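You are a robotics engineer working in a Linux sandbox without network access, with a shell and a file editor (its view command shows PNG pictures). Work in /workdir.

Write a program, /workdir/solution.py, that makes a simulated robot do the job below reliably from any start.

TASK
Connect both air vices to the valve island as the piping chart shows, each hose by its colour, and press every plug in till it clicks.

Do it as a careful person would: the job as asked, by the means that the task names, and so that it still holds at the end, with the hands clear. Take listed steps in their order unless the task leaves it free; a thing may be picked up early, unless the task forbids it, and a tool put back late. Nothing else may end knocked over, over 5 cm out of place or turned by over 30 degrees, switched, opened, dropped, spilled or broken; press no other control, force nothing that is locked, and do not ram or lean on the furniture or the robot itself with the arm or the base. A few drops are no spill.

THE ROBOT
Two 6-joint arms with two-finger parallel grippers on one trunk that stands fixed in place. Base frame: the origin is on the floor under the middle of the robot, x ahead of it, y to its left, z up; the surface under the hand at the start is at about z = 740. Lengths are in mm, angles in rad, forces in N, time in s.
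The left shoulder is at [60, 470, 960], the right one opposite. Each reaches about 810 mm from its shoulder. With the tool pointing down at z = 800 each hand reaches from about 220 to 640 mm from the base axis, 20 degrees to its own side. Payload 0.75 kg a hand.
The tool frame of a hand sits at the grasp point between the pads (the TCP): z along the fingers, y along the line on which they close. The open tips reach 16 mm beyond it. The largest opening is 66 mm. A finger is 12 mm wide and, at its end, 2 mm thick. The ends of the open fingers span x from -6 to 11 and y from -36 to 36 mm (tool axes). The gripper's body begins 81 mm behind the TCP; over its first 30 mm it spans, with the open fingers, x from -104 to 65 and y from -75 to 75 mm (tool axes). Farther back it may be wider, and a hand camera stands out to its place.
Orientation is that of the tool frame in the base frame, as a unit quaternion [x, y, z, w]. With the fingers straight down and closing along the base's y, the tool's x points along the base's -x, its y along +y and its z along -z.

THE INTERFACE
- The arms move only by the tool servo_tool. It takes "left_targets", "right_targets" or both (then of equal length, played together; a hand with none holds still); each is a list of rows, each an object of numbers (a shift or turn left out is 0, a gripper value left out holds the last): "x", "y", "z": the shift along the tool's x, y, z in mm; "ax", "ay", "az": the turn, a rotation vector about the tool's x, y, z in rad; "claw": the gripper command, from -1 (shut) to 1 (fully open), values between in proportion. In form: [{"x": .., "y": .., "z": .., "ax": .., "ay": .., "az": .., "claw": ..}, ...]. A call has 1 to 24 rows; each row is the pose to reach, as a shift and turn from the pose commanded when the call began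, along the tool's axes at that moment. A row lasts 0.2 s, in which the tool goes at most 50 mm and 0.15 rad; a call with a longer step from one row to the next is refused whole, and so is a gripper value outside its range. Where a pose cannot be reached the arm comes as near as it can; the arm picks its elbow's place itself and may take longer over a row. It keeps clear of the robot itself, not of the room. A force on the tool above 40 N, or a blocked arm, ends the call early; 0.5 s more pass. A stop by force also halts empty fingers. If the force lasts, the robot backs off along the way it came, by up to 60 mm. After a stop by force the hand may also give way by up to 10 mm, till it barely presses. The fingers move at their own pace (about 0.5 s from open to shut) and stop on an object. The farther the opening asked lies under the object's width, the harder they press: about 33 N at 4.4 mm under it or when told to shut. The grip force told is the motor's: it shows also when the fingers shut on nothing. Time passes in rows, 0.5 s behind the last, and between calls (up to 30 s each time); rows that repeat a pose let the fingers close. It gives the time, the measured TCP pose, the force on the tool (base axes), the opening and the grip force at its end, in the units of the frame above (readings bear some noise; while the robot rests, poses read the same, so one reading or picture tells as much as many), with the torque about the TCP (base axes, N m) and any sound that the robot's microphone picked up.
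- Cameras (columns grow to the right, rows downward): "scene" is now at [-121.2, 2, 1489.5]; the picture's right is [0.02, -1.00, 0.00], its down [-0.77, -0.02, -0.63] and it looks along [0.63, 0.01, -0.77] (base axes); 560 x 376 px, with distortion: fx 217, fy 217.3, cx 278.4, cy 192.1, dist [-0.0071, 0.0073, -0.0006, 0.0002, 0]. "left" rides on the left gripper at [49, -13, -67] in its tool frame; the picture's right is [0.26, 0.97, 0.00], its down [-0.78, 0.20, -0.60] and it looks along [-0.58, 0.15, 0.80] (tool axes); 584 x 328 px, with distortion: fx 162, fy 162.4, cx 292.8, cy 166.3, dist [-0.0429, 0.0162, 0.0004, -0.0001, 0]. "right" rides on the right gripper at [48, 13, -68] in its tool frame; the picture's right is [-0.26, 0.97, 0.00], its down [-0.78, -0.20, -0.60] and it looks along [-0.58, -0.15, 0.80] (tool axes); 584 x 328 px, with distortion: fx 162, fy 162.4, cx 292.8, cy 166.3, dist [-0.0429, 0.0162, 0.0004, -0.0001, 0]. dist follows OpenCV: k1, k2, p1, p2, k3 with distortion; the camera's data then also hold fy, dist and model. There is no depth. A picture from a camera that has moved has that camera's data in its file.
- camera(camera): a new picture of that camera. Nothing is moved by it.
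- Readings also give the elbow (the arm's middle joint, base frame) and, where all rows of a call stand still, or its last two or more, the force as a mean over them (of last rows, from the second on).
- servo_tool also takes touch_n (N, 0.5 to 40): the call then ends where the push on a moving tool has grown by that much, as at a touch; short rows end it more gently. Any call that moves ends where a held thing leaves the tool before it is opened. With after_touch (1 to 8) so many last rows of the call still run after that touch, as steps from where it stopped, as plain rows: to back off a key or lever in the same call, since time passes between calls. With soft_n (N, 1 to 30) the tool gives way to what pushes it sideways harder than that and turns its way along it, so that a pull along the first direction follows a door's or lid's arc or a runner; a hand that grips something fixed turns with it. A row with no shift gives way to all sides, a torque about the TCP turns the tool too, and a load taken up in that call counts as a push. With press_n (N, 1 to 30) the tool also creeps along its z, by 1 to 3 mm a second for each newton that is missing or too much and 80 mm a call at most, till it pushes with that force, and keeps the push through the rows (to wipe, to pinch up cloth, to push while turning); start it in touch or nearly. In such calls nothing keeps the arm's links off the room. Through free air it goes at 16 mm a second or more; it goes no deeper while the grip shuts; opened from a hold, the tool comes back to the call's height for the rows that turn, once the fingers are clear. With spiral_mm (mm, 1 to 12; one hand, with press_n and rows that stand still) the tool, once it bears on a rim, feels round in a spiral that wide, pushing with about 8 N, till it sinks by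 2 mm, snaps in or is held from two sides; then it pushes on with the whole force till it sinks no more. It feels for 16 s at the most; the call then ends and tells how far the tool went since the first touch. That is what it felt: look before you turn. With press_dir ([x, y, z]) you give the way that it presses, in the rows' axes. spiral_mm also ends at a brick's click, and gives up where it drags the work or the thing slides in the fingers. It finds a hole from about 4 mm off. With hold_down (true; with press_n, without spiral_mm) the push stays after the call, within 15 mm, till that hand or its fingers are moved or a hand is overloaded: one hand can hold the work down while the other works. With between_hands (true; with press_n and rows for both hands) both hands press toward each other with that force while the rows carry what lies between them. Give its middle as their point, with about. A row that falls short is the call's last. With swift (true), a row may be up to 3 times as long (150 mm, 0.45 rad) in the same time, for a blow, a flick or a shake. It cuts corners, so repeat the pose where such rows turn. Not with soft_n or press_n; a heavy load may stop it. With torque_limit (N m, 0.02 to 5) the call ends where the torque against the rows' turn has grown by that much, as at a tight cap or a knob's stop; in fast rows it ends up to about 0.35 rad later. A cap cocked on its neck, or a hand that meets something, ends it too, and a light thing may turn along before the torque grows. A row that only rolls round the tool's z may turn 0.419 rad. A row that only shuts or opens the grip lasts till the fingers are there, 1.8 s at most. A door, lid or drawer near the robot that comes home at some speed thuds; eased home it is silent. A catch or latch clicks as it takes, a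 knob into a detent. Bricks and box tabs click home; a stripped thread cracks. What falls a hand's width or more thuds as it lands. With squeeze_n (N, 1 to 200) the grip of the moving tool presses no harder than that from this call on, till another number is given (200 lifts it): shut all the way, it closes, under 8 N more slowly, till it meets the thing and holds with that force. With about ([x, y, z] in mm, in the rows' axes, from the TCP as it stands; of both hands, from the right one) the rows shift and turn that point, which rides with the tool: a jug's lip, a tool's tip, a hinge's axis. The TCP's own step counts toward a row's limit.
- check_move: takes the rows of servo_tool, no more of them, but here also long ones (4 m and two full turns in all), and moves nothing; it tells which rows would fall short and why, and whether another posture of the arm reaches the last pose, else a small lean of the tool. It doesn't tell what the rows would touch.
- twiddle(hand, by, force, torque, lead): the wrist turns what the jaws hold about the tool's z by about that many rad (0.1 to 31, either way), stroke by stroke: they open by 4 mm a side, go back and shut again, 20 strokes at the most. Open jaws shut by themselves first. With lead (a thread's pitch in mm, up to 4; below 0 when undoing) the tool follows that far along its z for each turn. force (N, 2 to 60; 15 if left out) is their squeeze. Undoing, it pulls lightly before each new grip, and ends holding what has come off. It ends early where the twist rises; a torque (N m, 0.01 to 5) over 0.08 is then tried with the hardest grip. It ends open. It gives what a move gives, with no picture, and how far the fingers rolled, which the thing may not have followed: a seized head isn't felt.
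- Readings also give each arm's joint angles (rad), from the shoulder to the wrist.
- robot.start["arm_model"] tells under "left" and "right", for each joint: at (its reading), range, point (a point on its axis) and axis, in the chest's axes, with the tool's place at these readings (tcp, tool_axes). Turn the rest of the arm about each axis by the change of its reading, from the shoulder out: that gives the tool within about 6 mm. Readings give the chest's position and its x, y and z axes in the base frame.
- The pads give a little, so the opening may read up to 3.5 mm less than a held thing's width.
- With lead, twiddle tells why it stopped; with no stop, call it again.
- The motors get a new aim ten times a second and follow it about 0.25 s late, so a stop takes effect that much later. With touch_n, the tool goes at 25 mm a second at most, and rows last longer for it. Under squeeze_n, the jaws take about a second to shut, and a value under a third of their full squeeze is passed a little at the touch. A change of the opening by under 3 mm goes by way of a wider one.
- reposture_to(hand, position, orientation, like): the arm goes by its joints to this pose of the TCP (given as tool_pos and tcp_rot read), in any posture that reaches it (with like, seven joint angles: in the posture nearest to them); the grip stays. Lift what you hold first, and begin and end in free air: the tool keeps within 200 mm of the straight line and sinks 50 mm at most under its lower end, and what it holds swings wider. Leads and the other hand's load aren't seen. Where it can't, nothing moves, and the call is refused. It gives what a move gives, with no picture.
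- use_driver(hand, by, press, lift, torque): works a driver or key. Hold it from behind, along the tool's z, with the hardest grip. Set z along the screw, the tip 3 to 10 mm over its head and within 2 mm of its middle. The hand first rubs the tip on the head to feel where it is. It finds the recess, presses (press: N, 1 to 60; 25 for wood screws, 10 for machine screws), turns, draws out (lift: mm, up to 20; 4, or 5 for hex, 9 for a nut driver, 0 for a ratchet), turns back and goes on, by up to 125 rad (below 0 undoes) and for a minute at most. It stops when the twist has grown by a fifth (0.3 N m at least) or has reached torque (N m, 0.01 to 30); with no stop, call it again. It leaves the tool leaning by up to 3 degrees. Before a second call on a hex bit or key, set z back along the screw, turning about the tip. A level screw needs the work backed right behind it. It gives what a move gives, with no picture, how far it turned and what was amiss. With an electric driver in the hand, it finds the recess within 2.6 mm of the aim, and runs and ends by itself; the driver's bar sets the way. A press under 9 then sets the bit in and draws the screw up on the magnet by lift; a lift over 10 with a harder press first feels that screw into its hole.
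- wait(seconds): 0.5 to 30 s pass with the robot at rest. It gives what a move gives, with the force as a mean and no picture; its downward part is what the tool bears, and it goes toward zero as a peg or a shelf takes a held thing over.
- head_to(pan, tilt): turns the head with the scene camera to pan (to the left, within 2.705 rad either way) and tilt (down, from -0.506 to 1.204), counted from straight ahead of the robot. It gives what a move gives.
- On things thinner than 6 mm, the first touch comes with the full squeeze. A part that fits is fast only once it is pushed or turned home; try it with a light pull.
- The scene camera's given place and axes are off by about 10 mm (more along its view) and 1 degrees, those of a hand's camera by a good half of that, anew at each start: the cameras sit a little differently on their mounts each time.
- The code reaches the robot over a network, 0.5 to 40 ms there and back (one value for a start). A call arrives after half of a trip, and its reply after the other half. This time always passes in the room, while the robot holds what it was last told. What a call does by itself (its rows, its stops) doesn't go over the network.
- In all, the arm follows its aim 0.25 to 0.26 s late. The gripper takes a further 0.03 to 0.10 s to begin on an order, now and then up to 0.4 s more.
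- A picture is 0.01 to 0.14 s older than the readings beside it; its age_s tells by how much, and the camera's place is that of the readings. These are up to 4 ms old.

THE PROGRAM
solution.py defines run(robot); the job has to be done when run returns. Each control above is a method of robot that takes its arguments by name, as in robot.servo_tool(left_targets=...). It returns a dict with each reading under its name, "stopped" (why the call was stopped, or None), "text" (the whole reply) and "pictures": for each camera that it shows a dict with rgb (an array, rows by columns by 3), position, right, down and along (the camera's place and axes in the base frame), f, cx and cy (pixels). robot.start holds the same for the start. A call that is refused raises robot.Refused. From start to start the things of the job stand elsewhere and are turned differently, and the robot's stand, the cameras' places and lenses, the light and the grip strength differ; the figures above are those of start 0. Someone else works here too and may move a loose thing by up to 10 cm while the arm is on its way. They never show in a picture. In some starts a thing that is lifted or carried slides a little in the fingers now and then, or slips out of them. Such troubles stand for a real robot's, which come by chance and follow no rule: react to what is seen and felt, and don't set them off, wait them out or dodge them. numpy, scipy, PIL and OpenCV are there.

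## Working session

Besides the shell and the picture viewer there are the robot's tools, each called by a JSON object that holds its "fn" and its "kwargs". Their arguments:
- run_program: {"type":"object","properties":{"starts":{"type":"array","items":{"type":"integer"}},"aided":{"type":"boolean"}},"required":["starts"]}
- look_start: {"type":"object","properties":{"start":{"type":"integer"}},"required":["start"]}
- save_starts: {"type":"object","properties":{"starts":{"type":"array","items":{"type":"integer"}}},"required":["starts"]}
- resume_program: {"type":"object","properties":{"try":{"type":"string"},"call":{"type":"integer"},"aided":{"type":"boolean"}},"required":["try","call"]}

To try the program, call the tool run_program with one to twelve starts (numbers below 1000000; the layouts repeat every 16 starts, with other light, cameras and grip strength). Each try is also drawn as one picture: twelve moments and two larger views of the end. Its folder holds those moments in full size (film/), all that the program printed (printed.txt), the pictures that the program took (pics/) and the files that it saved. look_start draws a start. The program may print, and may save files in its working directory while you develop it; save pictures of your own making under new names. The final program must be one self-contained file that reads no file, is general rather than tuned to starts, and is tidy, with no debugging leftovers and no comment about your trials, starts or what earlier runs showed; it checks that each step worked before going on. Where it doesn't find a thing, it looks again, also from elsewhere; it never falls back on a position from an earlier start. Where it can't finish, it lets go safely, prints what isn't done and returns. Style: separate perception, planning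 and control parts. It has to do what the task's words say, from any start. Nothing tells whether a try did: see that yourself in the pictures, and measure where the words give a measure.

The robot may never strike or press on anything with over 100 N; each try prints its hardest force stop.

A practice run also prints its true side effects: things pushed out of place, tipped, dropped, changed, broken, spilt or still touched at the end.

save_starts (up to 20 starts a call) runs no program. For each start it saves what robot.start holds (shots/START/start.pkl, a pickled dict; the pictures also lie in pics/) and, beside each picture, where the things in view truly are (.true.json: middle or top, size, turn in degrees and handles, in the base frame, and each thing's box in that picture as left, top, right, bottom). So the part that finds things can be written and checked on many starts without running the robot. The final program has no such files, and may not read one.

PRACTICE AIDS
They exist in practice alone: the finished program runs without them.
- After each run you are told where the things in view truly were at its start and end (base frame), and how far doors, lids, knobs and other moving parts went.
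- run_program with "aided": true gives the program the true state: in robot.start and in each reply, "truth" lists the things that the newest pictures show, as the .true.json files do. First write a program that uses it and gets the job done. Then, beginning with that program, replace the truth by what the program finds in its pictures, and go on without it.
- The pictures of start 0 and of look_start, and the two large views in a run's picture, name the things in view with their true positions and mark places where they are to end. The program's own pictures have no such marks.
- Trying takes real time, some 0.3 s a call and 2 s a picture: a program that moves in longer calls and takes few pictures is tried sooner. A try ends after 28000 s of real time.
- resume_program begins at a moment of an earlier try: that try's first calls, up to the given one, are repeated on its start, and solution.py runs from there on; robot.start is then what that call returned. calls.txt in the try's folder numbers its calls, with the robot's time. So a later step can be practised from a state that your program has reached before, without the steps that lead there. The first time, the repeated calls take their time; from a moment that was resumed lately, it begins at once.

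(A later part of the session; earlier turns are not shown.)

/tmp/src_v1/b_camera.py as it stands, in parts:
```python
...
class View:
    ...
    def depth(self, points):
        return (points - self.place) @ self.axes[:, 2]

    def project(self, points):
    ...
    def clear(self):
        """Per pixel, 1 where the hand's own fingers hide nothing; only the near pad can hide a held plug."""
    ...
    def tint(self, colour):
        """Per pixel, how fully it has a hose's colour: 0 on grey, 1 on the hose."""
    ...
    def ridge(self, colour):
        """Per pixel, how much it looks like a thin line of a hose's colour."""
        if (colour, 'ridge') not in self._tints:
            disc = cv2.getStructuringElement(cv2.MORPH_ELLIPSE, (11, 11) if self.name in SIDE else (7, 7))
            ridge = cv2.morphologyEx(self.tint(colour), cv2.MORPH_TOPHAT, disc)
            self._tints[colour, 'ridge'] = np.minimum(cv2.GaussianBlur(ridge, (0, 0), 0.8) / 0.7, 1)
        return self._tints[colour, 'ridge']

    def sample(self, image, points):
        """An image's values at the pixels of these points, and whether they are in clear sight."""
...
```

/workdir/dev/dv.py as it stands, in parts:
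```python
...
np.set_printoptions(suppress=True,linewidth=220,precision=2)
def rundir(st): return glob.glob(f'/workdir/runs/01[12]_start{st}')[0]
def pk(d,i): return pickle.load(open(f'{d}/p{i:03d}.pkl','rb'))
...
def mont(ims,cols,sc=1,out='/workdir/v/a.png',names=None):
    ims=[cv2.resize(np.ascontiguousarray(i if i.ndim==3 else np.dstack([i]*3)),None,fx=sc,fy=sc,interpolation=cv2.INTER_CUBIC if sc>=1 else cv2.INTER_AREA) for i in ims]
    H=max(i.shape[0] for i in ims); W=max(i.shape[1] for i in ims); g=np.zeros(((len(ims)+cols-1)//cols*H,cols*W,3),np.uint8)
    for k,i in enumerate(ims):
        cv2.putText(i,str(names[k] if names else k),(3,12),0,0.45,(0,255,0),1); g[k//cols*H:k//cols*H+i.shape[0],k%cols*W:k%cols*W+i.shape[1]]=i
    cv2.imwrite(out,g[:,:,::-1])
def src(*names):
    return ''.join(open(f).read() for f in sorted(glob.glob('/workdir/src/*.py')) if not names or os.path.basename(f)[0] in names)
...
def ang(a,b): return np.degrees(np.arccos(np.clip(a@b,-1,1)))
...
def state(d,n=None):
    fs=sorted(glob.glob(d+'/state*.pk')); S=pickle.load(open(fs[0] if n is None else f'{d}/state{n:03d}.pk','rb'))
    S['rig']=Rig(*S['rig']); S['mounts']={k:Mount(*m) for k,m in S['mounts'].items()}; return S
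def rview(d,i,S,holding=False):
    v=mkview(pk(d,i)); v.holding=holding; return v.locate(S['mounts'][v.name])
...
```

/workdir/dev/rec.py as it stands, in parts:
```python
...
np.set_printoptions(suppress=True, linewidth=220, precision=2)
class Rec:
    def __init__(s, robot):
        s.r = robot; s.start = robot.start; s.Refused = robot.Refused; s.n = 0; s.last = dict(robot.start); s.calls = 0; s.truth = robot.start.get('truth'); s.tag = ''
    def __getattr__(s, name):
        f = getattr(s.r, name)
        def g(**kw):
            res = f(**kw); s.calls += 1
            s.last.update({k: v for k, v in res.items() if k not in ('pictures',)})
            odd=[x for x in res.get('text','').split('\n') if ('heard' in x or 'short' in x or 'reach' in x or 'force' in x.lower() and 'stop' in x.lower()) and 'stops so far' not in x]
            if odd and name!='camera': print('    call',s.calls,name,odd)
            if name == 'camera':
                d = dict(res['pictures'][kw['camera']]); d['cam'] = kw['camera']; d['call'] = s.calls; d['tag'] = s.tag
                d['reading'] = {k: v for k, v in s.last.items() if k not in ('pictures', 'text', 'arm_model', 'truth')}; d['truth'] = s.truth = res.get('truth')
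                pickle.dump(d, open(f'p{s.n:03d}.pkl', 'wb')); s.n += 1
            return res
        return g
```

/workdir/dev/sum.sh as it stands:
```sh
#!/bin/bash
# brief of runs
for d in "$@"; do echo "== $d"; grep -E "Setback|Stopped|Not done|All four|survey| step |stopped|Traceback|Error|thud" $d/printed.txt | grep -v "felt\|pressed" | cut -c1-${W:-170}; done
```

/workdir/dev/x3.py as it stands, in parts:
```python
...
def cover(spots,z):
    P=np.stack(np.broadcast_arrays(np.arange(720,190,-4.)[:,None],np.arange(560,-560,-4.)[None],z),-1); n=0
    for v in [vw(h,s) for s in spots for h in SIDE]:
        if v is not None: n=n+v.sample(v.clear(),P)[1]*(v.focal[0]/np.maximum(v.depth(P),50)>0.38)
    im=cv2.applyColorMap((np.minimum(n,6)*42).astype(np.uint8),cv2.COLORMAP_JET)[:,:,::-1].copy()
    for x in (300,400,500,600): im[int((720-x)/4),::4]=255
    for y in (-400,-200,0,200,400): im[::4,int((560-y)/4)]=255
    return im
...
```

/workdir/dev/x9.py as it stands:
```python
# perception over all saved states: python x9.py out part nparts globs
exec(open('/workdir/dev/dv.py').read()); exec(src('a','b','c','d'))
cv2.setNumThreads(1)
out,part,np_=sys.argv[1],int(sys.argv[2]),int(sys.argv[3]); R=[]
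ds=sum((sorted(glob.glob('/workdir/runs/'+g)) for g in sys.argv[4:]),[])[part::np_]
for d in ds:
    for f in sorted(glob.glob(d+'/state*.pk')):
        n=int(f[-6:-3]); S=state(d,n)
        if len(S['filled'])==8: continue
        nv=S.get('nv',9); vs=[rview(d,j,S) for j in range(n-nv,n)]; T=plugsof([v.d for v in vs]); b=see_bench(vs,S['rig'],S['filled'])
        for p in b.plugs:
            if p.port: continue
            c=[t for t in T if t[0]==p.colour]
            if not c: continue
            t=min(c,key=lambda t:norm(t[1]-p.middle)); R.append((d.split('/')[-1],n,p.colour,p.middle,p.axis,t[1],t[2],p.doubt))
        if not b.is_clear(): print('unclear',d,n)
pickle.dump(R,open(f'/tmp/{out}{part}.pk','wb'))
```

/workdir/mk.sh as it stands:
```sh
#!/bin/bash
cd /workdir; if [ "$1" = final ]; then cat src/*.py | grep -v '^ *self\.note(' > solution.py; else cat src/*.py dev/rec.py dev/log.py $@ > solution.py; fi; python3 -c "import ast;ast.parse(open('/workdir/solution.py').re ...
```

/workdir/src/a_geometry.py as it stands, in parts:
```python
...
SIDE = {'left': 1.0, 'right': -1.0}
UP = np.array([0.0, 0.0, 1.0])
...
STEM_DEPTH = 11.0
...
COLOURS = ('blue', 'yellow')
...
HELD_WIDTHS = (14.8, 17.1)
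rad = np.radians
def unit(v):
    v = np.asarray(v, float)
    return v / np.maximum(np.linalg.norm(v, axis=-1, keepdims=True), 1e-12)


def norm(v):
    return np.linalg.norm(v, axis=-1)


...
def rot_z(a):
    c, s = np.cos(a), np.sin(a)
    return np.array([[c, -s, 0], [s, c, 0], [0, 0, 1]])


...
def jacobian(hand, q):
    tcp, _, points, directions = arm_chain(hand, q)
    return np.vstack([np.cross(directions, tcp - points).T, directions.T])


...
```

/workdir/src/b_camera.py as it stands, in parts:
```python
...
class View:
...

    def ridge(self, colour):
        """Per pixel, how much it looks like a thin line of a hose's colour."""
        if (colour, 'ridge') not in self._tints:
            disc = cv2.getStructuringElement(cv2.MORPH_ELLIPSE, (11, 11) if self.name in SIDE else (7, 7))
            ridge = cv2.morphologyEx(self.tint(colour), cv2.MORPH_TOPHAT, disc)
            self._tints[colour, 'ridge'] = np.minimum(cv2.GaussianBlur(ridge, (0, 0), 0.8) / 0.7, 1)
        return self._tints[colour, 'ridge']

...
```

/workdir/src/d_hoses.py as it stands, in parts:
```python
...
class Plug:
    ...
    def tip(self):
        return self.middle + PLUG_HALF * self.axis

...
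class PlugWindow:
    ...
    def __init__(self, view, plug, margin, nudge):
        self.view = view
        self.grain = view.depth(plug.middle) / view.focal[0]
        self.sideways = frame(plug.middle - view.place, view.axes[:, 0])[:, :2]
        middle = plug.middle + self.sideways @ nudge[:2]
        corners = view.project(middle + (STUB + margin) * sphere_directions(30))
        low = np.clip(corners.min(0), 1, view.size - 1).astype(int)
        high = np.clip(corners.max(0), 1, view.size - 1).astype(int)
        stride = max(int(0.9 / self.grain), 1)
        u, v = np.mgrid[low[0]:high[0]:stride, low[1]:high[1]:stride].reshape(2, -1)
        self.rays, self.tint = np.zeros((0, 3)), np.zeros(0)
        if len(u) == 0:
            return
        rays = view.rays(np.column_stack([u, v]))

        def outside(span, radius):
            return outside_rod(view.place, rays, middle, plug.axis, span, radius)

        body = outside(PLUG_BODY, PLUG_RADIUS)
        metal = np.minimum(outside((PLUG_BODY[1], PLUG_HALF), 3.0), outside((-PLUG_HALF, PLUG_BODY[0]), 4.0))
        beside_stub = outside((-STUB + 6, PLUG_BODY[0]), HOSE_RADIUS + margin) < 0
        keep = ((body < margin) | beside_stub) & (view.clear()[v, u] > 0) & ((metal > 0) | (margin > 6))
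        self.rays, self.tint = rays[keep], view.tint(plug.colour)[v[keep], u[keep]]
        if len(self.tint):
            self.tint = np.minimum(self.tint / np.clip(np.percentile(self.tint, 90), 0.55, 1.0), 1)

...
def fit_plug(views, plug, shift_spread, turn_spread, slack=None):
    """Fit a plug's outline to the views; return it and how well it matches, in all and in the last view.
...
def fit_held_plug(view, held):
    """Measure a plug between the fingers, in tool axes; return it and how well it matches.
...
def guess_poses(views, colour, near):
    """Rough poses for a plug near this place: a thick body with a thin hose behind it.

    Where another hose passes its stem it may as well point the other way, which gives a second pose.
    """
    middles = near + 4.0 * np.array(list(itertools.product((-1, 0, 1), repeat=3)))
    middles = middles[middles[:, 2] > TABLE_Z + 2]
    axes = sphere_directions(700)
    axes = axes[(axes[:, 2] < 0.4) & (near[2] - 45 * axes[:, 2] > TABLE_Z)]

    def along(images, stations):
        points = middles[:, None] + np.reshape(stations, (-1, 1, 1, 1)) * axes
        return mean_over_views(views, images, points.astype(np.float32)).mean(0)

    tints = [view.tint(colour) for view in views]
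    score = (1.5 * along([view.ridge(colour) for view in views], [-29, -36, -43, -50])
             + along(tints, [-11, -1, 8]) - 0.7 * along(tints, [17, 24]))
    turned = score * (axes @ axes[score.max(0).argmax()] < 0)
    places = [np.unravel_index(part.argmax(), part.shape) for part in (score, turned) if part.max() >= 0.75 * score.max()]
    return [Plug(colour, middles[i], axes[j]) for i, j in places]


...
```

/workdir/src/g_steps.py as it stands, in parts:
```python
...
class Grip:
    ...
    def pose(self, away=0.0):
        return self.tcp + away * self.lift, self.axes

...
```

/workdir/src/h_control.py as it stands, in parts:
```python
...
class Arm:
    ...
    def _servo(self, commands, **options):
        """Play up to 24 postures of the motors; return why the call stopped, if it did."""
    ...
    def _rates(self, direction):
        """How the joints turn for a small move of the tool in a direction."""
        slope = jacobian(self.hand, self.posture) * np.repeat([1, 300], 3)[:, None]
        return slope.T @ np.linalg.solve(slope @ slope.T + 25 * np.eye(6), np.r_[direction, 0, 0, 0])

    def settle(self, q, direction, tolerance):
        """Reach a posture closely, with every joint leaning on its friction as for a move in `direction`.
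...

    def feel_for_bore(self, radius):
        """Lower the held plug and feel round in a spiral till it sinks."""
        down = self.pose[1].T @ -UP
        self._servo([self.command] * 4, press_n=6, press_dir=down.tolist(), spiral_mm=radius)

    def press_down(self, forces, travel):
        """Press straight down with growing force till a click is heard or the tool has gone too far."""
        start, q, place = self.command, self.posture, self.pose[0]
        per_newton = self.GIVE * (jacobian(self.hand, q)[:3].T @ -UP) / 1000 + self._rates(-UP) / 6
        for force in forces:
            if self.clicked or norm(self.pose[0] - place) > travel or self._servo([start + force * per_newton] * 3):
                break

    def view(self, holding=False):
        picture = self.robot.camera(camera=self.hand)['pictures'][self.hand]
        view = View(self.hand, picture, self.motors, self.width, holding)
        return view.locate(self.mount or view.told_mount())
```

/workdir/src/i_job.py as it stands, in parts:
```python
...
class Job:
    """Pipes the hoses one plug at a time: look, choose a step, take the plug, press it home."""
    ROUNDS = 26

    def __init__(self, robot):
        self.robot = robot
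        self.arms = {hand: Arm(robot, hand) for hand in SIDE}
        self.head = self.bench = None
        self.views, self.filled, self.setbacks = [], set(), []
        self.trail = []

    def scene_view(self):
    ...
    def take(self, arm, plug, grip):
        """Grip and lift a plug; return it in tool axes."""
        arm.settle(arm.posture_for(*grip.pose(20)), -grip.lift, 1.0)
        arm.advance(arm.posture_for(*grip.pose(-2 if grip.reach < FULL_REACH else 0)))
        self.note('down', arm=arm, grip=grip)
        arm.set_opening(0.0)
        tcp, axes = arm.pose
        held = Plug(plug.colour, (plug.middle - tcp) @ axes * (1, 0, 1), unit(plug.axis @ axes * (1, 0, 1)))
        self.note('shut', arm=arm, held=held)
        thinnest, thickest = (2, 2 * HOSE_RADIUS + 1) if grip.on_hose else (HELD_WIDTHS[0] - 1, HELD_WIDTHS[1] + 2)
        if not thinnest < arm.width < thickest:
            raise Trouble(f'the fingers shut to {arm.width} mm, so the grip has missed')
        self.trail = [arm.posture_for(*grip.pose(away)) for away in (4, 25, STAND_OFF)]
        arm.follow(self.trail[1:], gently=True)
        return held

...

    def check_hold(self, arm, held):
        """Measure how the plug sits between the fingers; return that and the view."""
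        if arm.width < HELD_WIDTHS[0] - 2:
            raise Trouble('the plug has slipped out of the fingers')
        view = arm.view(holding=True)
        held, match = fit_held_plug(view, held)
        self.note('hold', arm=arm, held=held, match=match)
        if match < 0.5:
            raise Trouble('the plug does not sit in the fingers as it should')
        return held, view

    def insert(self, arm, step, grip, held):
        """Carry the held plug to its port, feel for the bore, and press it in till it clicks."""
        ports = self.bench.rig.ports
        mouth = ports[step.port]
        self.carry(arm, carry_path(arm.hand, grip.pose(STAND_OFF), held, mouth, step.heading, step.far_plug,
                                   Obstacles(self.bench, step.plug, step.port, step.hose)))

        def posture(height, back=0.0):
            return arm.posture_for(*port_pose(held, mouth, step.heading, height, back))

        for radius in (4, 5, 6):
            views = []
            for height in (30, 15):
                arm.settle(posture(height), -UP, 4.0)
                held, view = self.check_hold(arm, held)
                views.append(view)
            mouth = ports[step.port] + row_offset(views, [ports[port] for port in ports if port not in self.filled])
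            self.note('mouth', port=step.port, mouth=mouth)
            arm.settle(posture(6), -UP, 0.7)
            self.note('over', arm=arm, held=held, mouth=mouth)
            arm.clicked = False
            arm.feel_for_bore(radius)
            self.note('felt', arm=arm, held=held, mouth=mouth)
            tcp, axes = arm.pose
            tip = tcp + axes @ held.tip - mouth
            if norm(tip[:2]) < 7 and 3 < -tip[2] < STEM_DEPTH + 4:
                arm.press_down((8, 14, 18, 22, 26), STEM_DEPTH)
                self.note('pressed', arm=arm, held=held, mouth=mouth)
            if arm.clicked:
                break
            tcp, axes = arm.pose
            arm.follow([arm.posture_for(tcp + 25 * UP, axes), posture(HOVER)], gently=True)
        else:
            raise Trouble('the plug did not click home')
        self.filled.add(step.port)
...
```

```bash
cd /workdir && cat > dev/x8.py <<'E'
exec(open('/workdir/dev/dv.py').read()); base=src('a','b','c','d')
V={'old':[], 'ridge':[("[view.ridge(colour) for view in views], [-29","[np.maximum(view.ridge(colour),0.4*view.tint(COLOURS[colour=='blue'])) for view in views], [-29")],
'mask':[("((body < margin) | beside_stub)","((body < margin) | beside_stub) & (view.tint(COLOURS[plug.colour=='blue'])[v,u]<0.4)")]}
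V['both']=V['ridge']+V['mask']
for name,subs in V.items():
    s=base
    for a,b in subs: assert a in s; s=s.replace(a,b)
    exec(s); print(name)
    for d,n,c,p,ta in(('017_start15',73,'blue',(312,13,751),(-.04,-1,0)),('017_start3',34,'blue',(214,-141,753),(-.26,-.96,0)),('017_start8',82,'yellow',(412,122,751),(.97,.04,.22)),('017_start8',95,'yellow',(297,-222,757),(-.69,.22,.69))):
        d='/workdir/runs/'+d; S=state(d,n); vs=[rview(d,j,S) for j in range(n-S['nv'],n)]
        print('  ',[(round(ang(f[0].axis,unit(ta))),round(f[1],2)) for f in [fit_plug(vs,g,4*np.eye(3),0.15*np.eye(3)) for g in guess_poses(vs,c,np.array(p,float))]])
E
python3 dev/x8.py
```

```text
old
   [(37, np.float64(0.66)), (148, np.float64(0.66))]
   [(10, np.float64(0.82))]
   [(12, np.float64(0.74))]
   [(44, np.float64(0.75))]
ridge
   [(8, np.float64(0.68))]
   [(10, np.float64(0.82))]
   [(12, np.float64(0.74))]
   [(44, np.float64(0.75))]
mask
   [(37, np.float64(0.77)), (148, np.float64(0.67))]
   [(10, np.float64(0.82))]
   [(12, np.float64(0.74))]
   [(44, np.float64(0.75))]
both
   [(2, np.float64(0.79))]
   [(10, np.float64(0.82))]
   [(12, np.float64(0.74))]
   [(44, np.float64(0.75))]
```

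```bash
cd /workdir && cat > dev/ed.py <<'E'
def sub(f,a,b):
    f='/workdir/src/'+[x for x in __import__('os').listdir('/workdir/src') if x.startswith(f)][0]
    s=open(f).read(); assert s.count(a)==1,(f,a,s.count(a)); open(f,'w').write(s.replace(a,b))
E
python3 - <<'E'
exec(open('dev/ed.py').read())
sub('b','''    def ridge(self, colour):''','''    def cover(self, colour):
        """Per pixel, how likely a hose of the other colour hides this one; nothing hides a held plug."""
        return self.tint(COLOURS[1 - COLOURS.index(colour)]) * (not self.holding)

    def ridge(self, colour):''')
sub('d','''        keep = ((body < margin) | beside_stub) & (view.clear()[v, u] > 0) & ((metal > 0) | (margin > 6))
''','''        in_sight = (view.clear()[v, u] > 0) & (view.cover(plug.colour)[v, u] < 0.4)
        keep = ((body < margin) | beside_stub) & in_sight & ((metal > 0) | (margin > 6))
''')
sub('d','''    score = (1.5 * along([view.ridge(colour) for view in views], [-29, -36, -43, -50])
             + along(tints, [-11, -1, 8]) - 0.7 * along(tints, [17, 24]))
''','''    ridges = [np.maximum(view.ridge(colour), 0.4 * view.cover(colour)) for view in views]
    score = 1.5 * along(ridges, [-29, -36, -43, -50]) + along(tints, [-11, -1, 8]) - 0.7 * along(tints, [17, 24])
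''')
sub('h','''    def feel_for_bore(self, radius):
        """Lower the held plug and feel round in a spiral till it sinks."""
        down = self.pose[1].T @ -UP
        self._servo([self.command] * 4, press_n=6, press_dir=down.tolist(), spiral_mm=radius)

    def press_down(self, forces, travel):
        """Press straight down with growing force till a click is heard or the tool has gone too far."""
        start, q, place = self.command, self.posture, self.pose[0]
        per_newton = self.GIVE * (jacobian(self.hand, q)[:3].T @ -UP) / 1000 + self._rates(-UP) / 6
        for force in forces:
            if self.clicked or norm(self.pose[0] - place) > travel or self._servo([start + force * per_newton] * 3):
                break
''','''    def feel_for_bore(self):
        """Lower the held plug and feel round in a spiral till it sinks."""
        down = self.pose[1].T @ -UP
        self._servo([self.command] * 4, press_n=6, press_dir=down.tolist(), spiral_mm=4)

    def press_home(self):
        """Press straight down firmly, and harder till a click is heard, unless the tool goes too far."""
        start, q, place = self.command, self.posture, self.pose[0]
        per_newton = self.GIVE * (jacobian(self.hand, q)[:3].T @ -UP) / 1000 + self._rates(-UP) / 6
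        for force in (8, 14, 18, 22, 26):
            stopped = self._servo([start + force * per_newton] * 3)
            if stopped or norm(self.pose[0] - place) > STEM_DEPTH or (self.clicked and force >= 14):
                break
''')
sub('i','''(HELD_WIDTHS[0] - 1, HELD_WIDTHS[1] + 2)''','''(HELD_WIDTHS[0] - 1, HELD_WIDTHS[1] + 0.9)''')
sub('i','''    ROUNDS = 26
''','''    ROUNDS = 30
    # How far before the port each try aims: pressing draws the hand forward, and a held plug's distance is the least sure.
    AIMS = (1.2, 4.7, -2.6)
''')
sub('i','''    def check_hold(self, arm, held):
        """Measure how the plug sits between the fingers; return that and the view."""''','''    def check_hold(self, arm, gripped):
        """Measure how the plug now sits between the fingers; return that and the view.

        A plug that has swung round there looks shorter, and so seems to lie far from where it was gripped.
        """''')
sub('i','''        held, match = fit_held_plug(view, held)
''','''        held, match = fit_held_plug(view, gripped)
''')
sub('i','''        if match < 0.5:
''','''        if match < 0.5 or norm(held.middle - gripped.middle) > 11:
''')
sub('i','''    def insert(self, arm, step, grip, held):
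        """Carry the held plug to its port, feel for the bore, and press it in till it clicks."""
        ports = self.bench.rig.ports
        mouth = ports[step.port]
''','''    def insert(self, arm, step, grip, gripped):
        """Carry the held plug to its port, feel for the bore, and press it in till it clicks."""
        ports = self.bench.rig.ports
        held, mouth = gripped, ports[step.port]
''')
sub('i','for radius in (4, 5, 6):','for back in self.AIMS:')
sub('i','''                arm.settle(posture(height), -UP, 4.0)
                held, view = self.check_hold(arm, held)''','''                arm.settle(posture(height), -UP, 4.0)
                held, view = self.check_hold(arm, gripped)''')
sub('i','arm.settle(posture(6), -UP, 0.7)','arm.settle(posture(6, back), -UP, 0.7)')
sub('i','arm.feel_for_bore(radius)','arm.feel_for_bore()')
sub('i','''            if norm(tip[:2]) < 7 and 3 < -tip[2] < STEM_DEPTH + 4:
                arm.press_down((8, 14, 18, 22, 26), STEM_DEPTH)''','''            if arm.clicked or (norm(tip[:2]) < 8 and 3 < -tip[2] < STEM_DEPTH + 4):
                arm.press_home()''')
E
grep -h "] shut" runs/01[47]*/printed.txt | sed 's/.* w //' | sort -n | uniq -c | tr '\n' ' '; grep -h "] pressed" runs/01[47]*/printed.txt | grep -o "F \[.*\] click [A-Za-z]*" | awk '{print $4,$6}' | tr -d ']' | sort -n | tr '\n' ' '
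```

```text
      1 4.8       1 14.6       1 14.7       1 14.8       4 14.9      12 15.0       5 15.1       6 15.2       1 15.3       1 15.6       2 15.7       2 16.1       3 16.2       5 16.3       1 16.4       3 16.5       1 16.6       3 16.7      10 16.8       4 16.9      29 17.0      30 17.1      15 17.2       3 17.3       1 17.4       1 17.5       1 18.8 -2.3 True -2.3 True -1.5 True -0.8 True -0.8 True -0.7 True -0.1 True -0.1 True -0.1 True 0.0 True 0.0 True 0.1 True 0.1 True 0.1 True 0.1 True 0.2 True 0.2 True 0.2 True 0.2 True 0.2 True 0.3 True 0.3 True 0.3 True 0.3 True 0.4 True 0.4 True 0.5 True 0.6 True 0.6 True 0.6 True 0.6 True 0.6 True 0.7 True 0.7 True 0.7 True 0.8 True 0.8 True 0.8 True 0.9 True 1.0 True 1.0 True 1.0 True 1.0 True 1.1 True 1.1 True 1.1 True 1.2 True 1.2 True 1.3 True 1.3 True 1.4 True 1.4 True 1.4 True 1.5 True 1.5 True 1.5 True 1.5 True 1.5 True 1.6 True 1.6 True 1.8 True 1.8 True 1.8 True 1.8 True 1.9 True 1.9 True 2.0 True 2.0 True 2.0 True 2.0 True 2.0 True 2.0 True 2.1 True 2.1 True 2.2 True 2.3 True 2.4 False 2.5 True 2.5 True 2.8 True 3.0 True 3.0 True 3.1 True 3.3 True 11.7 True 11.8 True 11.9 True 12.1 True 13.0 True 13.2 True 13.3 True 13.7 True 13.8 True 13.9 True 13.9 True 14.1 True 14.9 True 14.9 True 15.3 True 15.5 True 16.0 True 16.1 True 16.3 True 16.7 True 16.9 True 17.0 True 17.2 True 17.3 True 17.3 True 17.5 True 17.5 True 17.5 True 18.3 True 18.8 True 19.0 True 19.3 True 19.5 True 19.5 True 19.6 True 20.1 True 20.7 True 20.8 True 23.3 True 23.7 True 24.8 True 25.7 True 28.2 True 29.6 False 29.6 True 31.5 False 32.0 False 33.0 False 33.3 False 33.4 True 33.5 False 
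```

```bash
cd /workdir && python3 - <<'E'
s=open('dev/rec.py').read()
s=s.replace('''class Rec:''','''import builtins
def print(*a):
    t=' '.join(map(str,a))
    with open('log.txt','a') as f: f.write(t+'\\n')
    if t.startswith(('Setback','Stopped','Not done','All four')): builtins.print(t[:110])
class Rec:''')
open('dev/rec.py','w').write(s)
E
sed -i 's#/printed.txt#/log.txt#g' dev/*.py dev/sum.sh; for d in runs/01[47]*; do cp $d/printed.txt $d/log.txt; done; ./mk.sh; df -h /workdir /tmp | cat; du -sh runs
export OMP_NUM_THREADS=1 OPENBLAS_NUM_THREADS=1; nohup nice python3 dev/x9.py new 0 1 '014_*' '017_*' > /tmp/x9.out 2>&1 &
```

```text
1908 solution.py
Filesystem      Size  Used Avail Use% Mounted on
/dev/vda        252G  5.2G   77G   7% /
/dev/vda        252G  5.2G   77G   7% /
3.3G	runs
```

{"fn": "run_program", "kwargs": {"starts": [20,21,24,29,30,31], "aided": true}}

```text
start 20: the program ran to its end; ended at 843 s after 482 calls; force stops 0; side effects: none; picture: runs/018_start20/film.png
truly, at the start (base frame, mm): blue air hose middle [297.0, 192.0, 744.0]; blue hose plug middle [300.0, 405.0, 748.0], turned -153.0 degrees; blue hose plug middle [292.0, -21.0, 748.0], turned -131.0 degrees; yellow air hose middle [259.0, 105.0, 744.0]; yellow hose plug middle [274.0, 317.0, 748.0], turned 163.0 degrees; yellow hose plug middle [234.0, -107.0, 748.0], turned 165.0 degrees; blue air hose middle [334.0, 56.0, 744.0]; blue hose plug middle [360.0, 267.0, 748.0], turned -155.0 degrees; blue hose plug middle [307.0, -156.0, 748.0], turned -133.0 degrees; yellow air hose middle [414.0, 95.0, 744.0]; yellow hose plug middle [401.0, 307.0, 748.0], turned -145.0 degrees; yellow hose plug middle [427.0, -118.0, 748.0], turned -144.0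 degrees; piping chart middle [712.0, 179.0, 873.0], turned -87.0 degrees
truly, at the end (base frame, mm): blue air hose middle [504.0, 238.0, 934.0]; blue hose plug middle [510.0, 315.0, 835.0], turned -8.0 degrees; blue hose plug middle [509.0, 188.0, 813.0], turned 115.0 degrees; yellow air hose middle [510.0, -73.0, 928.0]; yellow hose plug middle [510.0, 32.0, 813.0], turned 3.0 degrees; yellow hose plug middle [509.0, -175.0, 835.0], turned 89.0 degrees; blue air hose middle [515.0, -2.0, 931.0]; blue hose plug middle [510.0, 84.0, 813.0], turned 53.0 degrees; blue hose plug middle [510.0, -95.0, 835.0], turned -169.0 degrees; yellow air hose middle [517.0, 259.0, 918.0]; yellow hose plug middle [510.0, 395.0, 835.0], turned -42.0 degrees; yellow hose plug middle [510.0, 136.0, 813.0], turned 180.0 degrees
All four hoses are connected.

start 21: the program ran to its end; ended at 874 s after 518 calls; force stops 1, the hardest at 40 N; side effects: none; picture: runs/018_start21/film.png
truly, at the start (base frame, mm): blue air hose middle [223.0, 19.0, 744.0]; blue hose plug middle [222.0, 232.0, 748.0], turned -148.0 degrees; blue hose plug middle [224.0, -194.0, 748.0], turned -126.0 degrees; yellow air hose middle [330.0, -56.0, 744.0]; yellow hose plug middle [316.0, 157.0, 748.0], turned -145.0 degrees; yellow hose plug middle [344.0, -268.0, 748.0], turned -144.0 degrees; blue air hose middle [357.0, 76.0, 744.0]; blue hose plug middle [342.0, 288.0, 748.0], turned -144.0 degrees; blue hose plug middle [372.0, -136.0, 748.0], turned -122.0 degrees; yellow air hose middle [414.0, 3.0, 744.0]; yellow hose plug middle [425.0, 216.0, 748.0], turned -152.0 degrees; yellow hose plug middle [403.0, -210.0, 748.0], turned -151.0 degrees; piping chart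 middle [713.0, -61.0, 873.0], turned -97.0 degrees
truly, at the end (base frame, mm): blue air hose middle [511.0, -101.0, 931.0]; blue hose plug middle [510.0, -16.0, 813.0], turned 89.0 degrees; blue hose plug middle [510.0, -195.0, 835.0], turned -178.0 degrees; yellow air hose middle [509.0, 159.0, 918.0]; yellow hose plug middle [510.0, 295.0, 835.0], turned -53.0 degrees; yellow hose plug middle [509.0, 36.0, 813.0], turned -153.0 degrees; blue air hose middle [514.0, 125.0, 932.0]; blue hose plug middle [510.0, 215.0, 836.0], turned -67.0 degrees; blue hose plug middle [510.0, 88.0, 813.0], turned -152.0 degrees; yellow air hose middle [516.0, -168.0, 929.0]; yellow hose plug middle [510.0, -68.0, 813.0], turned -29.0 degrees; yellow hose plug middle [510.0, -275.0, 835.0], turned -127.0 degrees
All four hoses are connected.

start 24: the program ran to its end; ended at 797 s after 474 calls; force stops 0; side effects: none; picture: runs/018_start24/film.png
truly, at the start (base frame, mm): blue air hose middle [346.0, 218.0, 744.0]; blue hose plug middle [361.0, 431.0, 748.0], turned -152.0 degrees; blue hose plug middle [331.0, 6.0, 748.0], turned -130.0 degrees; yellow air hose middle [379.0, -59.0, 744.0]; yellow hose plug middle [376.0, 153.0, 748.0], turned -148.0 degrees; yellow hose plug middle [382.0, -273.0, 748.0], turned -147.0 degrees; blue air hose middle [462.0, 171.0, 744.0]; blue hose plug middle [442.0, 383.0, 748.0], turned 129.0 degrees; blue hose plug middle [481.0, -41.0, 748.0], turned -166.0 degrees; yellow air hose middle [441.0, -61.0, 744.0]; yellow hose plug middle [432.0, 152.0, 748.0], turned -174.0 degrees; yellow hose plug middle [437.0, -274.0, 748.0], turned 168.0 degrees
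truly, at the end (base frame, mm): blue air hose middle [563.0, -56.0, 931.0]; blue hose plug middle [560.0, 34.0, 813.0], turned -1.0 degrees; blue hose plug middle [560.0, -145.0, 835.0], turned 43.0 degrees; yellow air hose middle [566.0, -116.0, 929.0]; yellow hose plug middle [560.0, -18.0, 813.0], turned 27.0 degrees; yellow hose plug middle [560.0, -225.0, 835.0], turned -120.0 degrees; blue air hose middle [559.0, 189.0, 935.0]; blue hose plug middle [559.0, 265.0, 835.0], turned 8.0 degrees; blue hose plug middle [559.0, 138.0, 813.0], turned 148.0 degrees; yellow air hose middle [568.0, 209.0, 919.0]; yellow hose plug middle [560.0, 345.0, 835.0], turned -33.0 degrees; yellow hose plug middle [560.0, 86.0, 813.0], turned -154.0 degrees
All four hoses are connected.

start 29: the program ran to its end; ended at 1046 s after 579 calls; force stops 0; side effects: none; picture: runs/018_start29/film.png
truly, at the start (base frame, mm): blue air hose middle [285.0, 82.0, 744.0]; blue hose plug middle [305.0, 294.0, 748.0], turned 150.0 degrees; blue hose plug middle [262.0, -130.0, 748.0], turned 39.0 degrees; yellow air hose middle [363.0, 85.0, 744.0]; yellow hose plug middle [403.0, 293.0, 748.0], turned 166.0 degrees; yellow hose plug middle [288.0, -113.0, 748.0], turned -5.0 degrees; blue air hose middle [338.0, -25.0, 746.0]; blue hose plug middle [322.0, 187.0, 748.0], turned 167.0 degrees; blue hose plug middle [350.0, -238.0, 748.0], turned 20.0 degrees; yellow air hose middle [408.0, -17.0, 744.0]; yellow hose plug middle [417.0, 196.0, 748.0], turned -151.0 degrees; yellow hose plug middle [400.0, -230.0, 748.0], turned -150.0 degrees
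truly, at the end (base frame, mm): blue air hose middle [506.0, 137.0, 934.0]; blue hose plug middle [510.0, 215.0, 835.0], turned -2.0 degrees; blue hose plug middle [509.0, 88.0, 813.0], turned 111.0 degrees; yellow air hose middle [517.0, 157.0, 918.0]; yellow hose plug middle [510.0, 295.0, 835.0], turned -51.0 degrees; yellow hose plug middle [510.0, 36.0, 813.0], turned 99.0 degrees; blue air hose middle [512.0, -100.0, 931.0]; blue hose plug middle [510.0, -16.0, 813.0], turned 91.0 degrees; blue hose plug middle [510.0, -195.0, 835.0], turned -177.0 degrees; yellow air hose middle [514.0, -168.0, 928.0]; yellow hose plug middle [510.0, -68.0, 813.0], turned 31.0 degrees; yellow hose plug middle [510.0, -275.0, 835.0], turned -124.0 degrees
Setback: the plug did not click home.
All four hoses are connected.

start 30: the program ran to its end; ended at 870 s after 495 calls; force stops 0; side effects: none; picture: runs/018_start30/film.png
truly, at the start (base frame, mm): blue air hose middle [324.0, 143.0, 744.0]; blue hose plug middle [321.0, 356.0, 748.0], turned -148.0 degrees; blue hose plug middle [326.0, -70.0, 748.0], turned -126.0 degrees; yellow air hose middle [345.0, -10.0, 744.0]; yellow hose plug middle [357.0, 203.0, 748.0], turned -152.0 degrees; yellow hose plug middle [334.0, -222.0, 748.0], turned -151.0 degrees; blue air hose middle [406.0, 143.0, 744.0]; blue hose plug middle [403.0, 356.0, 748.0], turned -147.0 degrees; blue hose plug middle [410.0, -70.0, 748.0], turned -125.0 degrees; yellow air hose middle [451.0, 44.0, 744.0]; yellow hose plug middle [457.0, 257.0, 748.0], turned -150.0 degrees; yellow hose plug middle [446.0, -169.0, 748.0], turned -149.0 degrees
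truly, at the end (base frame, mm): blue air hose middle [563.0, -53.0, 931.0]; blue hose plug middle [560.0, 34.0, 813.0], turned 28.0 degrees; blue hose plug middle [560.0, -145.0, 835.0], turned -147.0 degrees; yellow air hose middle [568.0, -119.0, 929.0]; yellow hose plug middle [560.0, -18.0, 813.0], turned -31.0 degrees; yellow hose plug middle [560.0, -225.0, 835.0], turned -124.0 degrees; blue air hose middle [554.0, 190.0, 934.0]; blue hose plug middle [560.0, 265.0, 835.0], turned 7.0 degrees; blue hose plug middle [559.0, 138.0, 813.0], turned 85.0 degrees; yellow air hose middle [569.0, 208.0, 918.0]; yellow hose plug middle [560.0, 345.0, 836.0], turned -49.0 degrees; yellow hose plug middle [560.0, 86.0, 813.0], turned 163.0 degrees
All four hoses are connected.

start 31: the program ran to its end; ended at 830 s after 483 calls; force stops 0; side effects: none; picture: runs/018_start31/film.png
truly, at the start (base frame, mm): blue air hose middle [336.0, 228.0, 744.0]; blue hose plug middle [385.0, 436.0, 748.0], turned 155.0 degrees; blue hose plug middle [276.0, 24.0, 748.0], turned 156.0 degrees; yellow air hose middle [326.0, -7.0, 745.0]; yellow hose plug middle [307.0, 205.0, 749.0], turned -80.0 degrees; yellow hose plug middle [326.0, -220.0, 748.0], turned -179.0 degrees; blue air hose middle [355.0, 74.0, 746.0]; blue hose plug middle [326.0, 286.0, 749.0], turned -81.0 degrees; blue hose plug middle [372.0, -138.0, 748.0], turned 148.0 degrees; yellow air hose middle [417.0, 151.0, 744.0]; yellow hose plug middle [427.0, 363.0, 748.0], turned 164.0 degrees; yellow hose plug middle [426.0, -62.0, 748.0], turned -177.0 degrees; piping chart middle [761.0, 221.0, 873.0], turned -91.0 degrees
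truly, at the end (base frame, mm): blue air hose middle [515.0, 236.0, 934.0]; blue hose plug middle [510.0, 316.0, 835.0], turned -52.0 degrees; blue hose plug middle [510.0, 188.0, 813.0], turned 146.0 degrees; yellow air hose middle [512.0, -64.0, 929.0]; yellow hose plug middle [510.0, 32.0, 813.0], turned -32.0 degrees; yellow hose plug middle [510.0, -174.0, 835.0], turned -114.0 degrees; blue air hose middle [515.0, 3.0, 931.0]; blue hose plug middle [510.0, 84.0, 813.0], turned 102.0 degrees; blue hose plug middle [510.0, -95.0, 836.0], turned -171.0 degrees; yellow air hose middle [507.0, 260.0, 919.0]; yellow hose plug middle [510.0, 395.0, 835.0], turned -70.0 degrees; yellow hose plug middle [510.0, 136.0, 813.0], turned -141.0 degrees
All four hoses are connected.
```

```bash
cd /workdir && cat > dev/c1.py <<'E'
exec(open('/workdir/dev/dv.py').read()); exec(src('a','b','c'))
ds=sorted(glob.glob('runs/01[478]_*'),key=lambda d:int(d.split('start')[1])); ims=[]
for d in ds:
    S=state(d); best=None
    for i in range(1,25):
        v=rview(d,i,S)
        if v.name not in SIDE: continue
        c=S['rig'].middle+[200,60,130]; u=v.project(c); sc=norm(c-v.place)+3*norm(u-v.centre)
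        if v.depth(c)>0 and (best is None or sc<best[0]): best=(sc,v,i)
    ims.append(np.ascontiguousarray(best[1].rgb[10:230,130:470]))
mont(ims,5,0.9,names=[d[9:] for d in ds])
E
python3 dev/c1.py; ./dev/sum.sh runs/018_start21 runs/018_start29 | grep -v " step "
```

```text
== runs/018_start21
[54 p24 t69] survey support [599, 762, 36]
    call 353 servo_tool ['stopped in row 4 (left hand): the force on the tool passed its limit at 40 N (the readings are from after the stop); the commanded pose is now t
All four hoses are connected.
== runs/018_start29
[54 p24 t69] survey support [928, 649, 40]
Setback: the plug did not click home.
All four hoses are connected.
```

View /workdir/v/a.png

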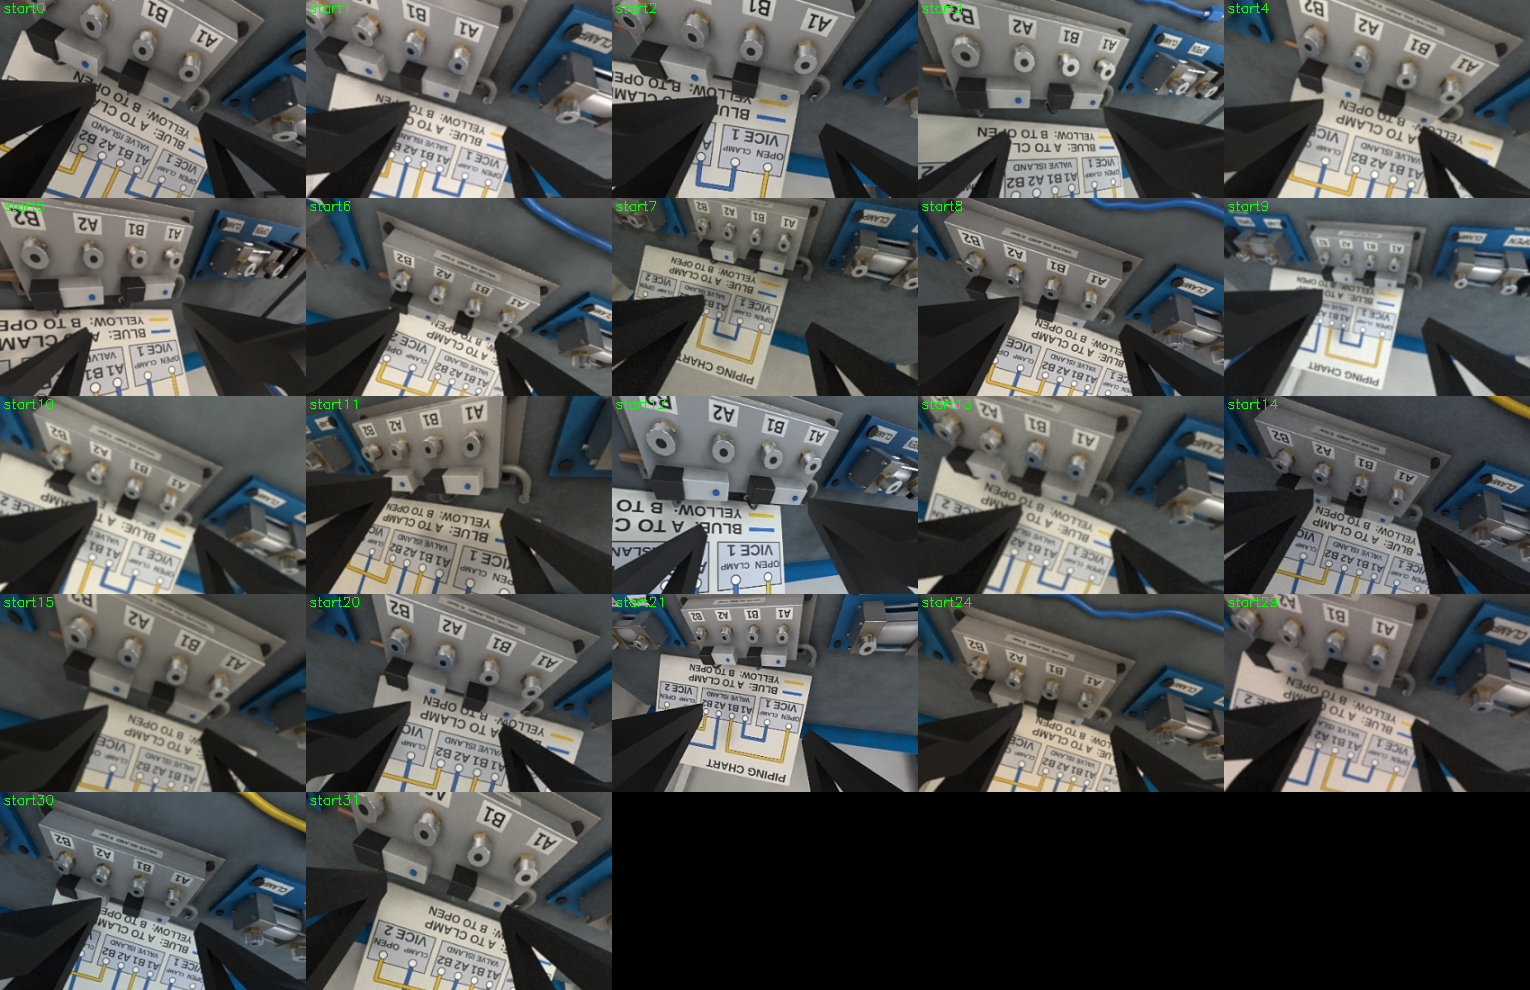

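```bash
cd /workdir && cat > dev/c1.py <<'E'
exec(open('/workdir/dev/dv.py').read()); exec(src('a','b','c'))
ds=sorted(glob.glob('runs/01[47]_*'),key=lambda d:int(d.split('start')[1])); ims=[]
def blend(vs,P,n):
    tot=0;W=1e-20
    for v in vs:
        val,seen=v.sample(v.rgb.astype(np.float32),P.astype(np.float32)); dist=norm(P-v.place); w=seen*(np.maximum(unit(v.place-P)@n,0)*200/dist)**14
        tot=tot+w[...,None]*val; W=W+w
    im=tot/W[...,None]; return np.clip(im*235/np.percentile(im,97),0,255).astype(np.uint8)
for d in ds:
    S=state(d); vs=[rview(d,i,S) for i in range(1,25)]; m=S['rig'].middle
    T=[t for i in range(25) for t in pk(d,i)['truth'] if 'chart' in t['name']]
    t=T[0]; P0=[t for t in pk(d,len(glob.glob(d+'/p*.pkl'))-9)['truth'] if 'plug' in t['name']]
    off=np.r_[m[0]-np.median([p['centre'][0] for p in P0]),0,0]; c=np.array(t['centre'])+off; R=rot_z(rad(t['turn']+90)) if 'turn' in t else np.eye(3)
    u,w=np.meshgrid(np.arange(170,-170,-1.),np.arange(125,-125,-1.)); up=np.array([np.sin(.26),0,np.cos(.26)])
    a=blend(vs,c+(u[...,None]*[0,1,0]+w[...,None]*up)@R.T,R@[-1,0,0.26])
    x,y=np.meshgrid(np.arange(-25,-65,-.8),np.r_[np.arange(320,170,-.88),np.arange(-170,-320,-.88)][:340],indexing='ij')
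    b=blend(vs,m+np.stack([x,y,0*x+12],-1),UP); ims.append(np.vstack([a,b]))
mont(ims,4,1,names=[d[9:] for d in ds]); print(t)
E
python3 dev/c1.py
```

```text
{'name': 'piping chart', 'centre': [761.0, 221.0, 873.0], 'size': [420.0, 193.0, 265.0], 'yaw': -91.0, 'tilt': 0, 'foot_top_z': [740.0, 1005.0]}
```

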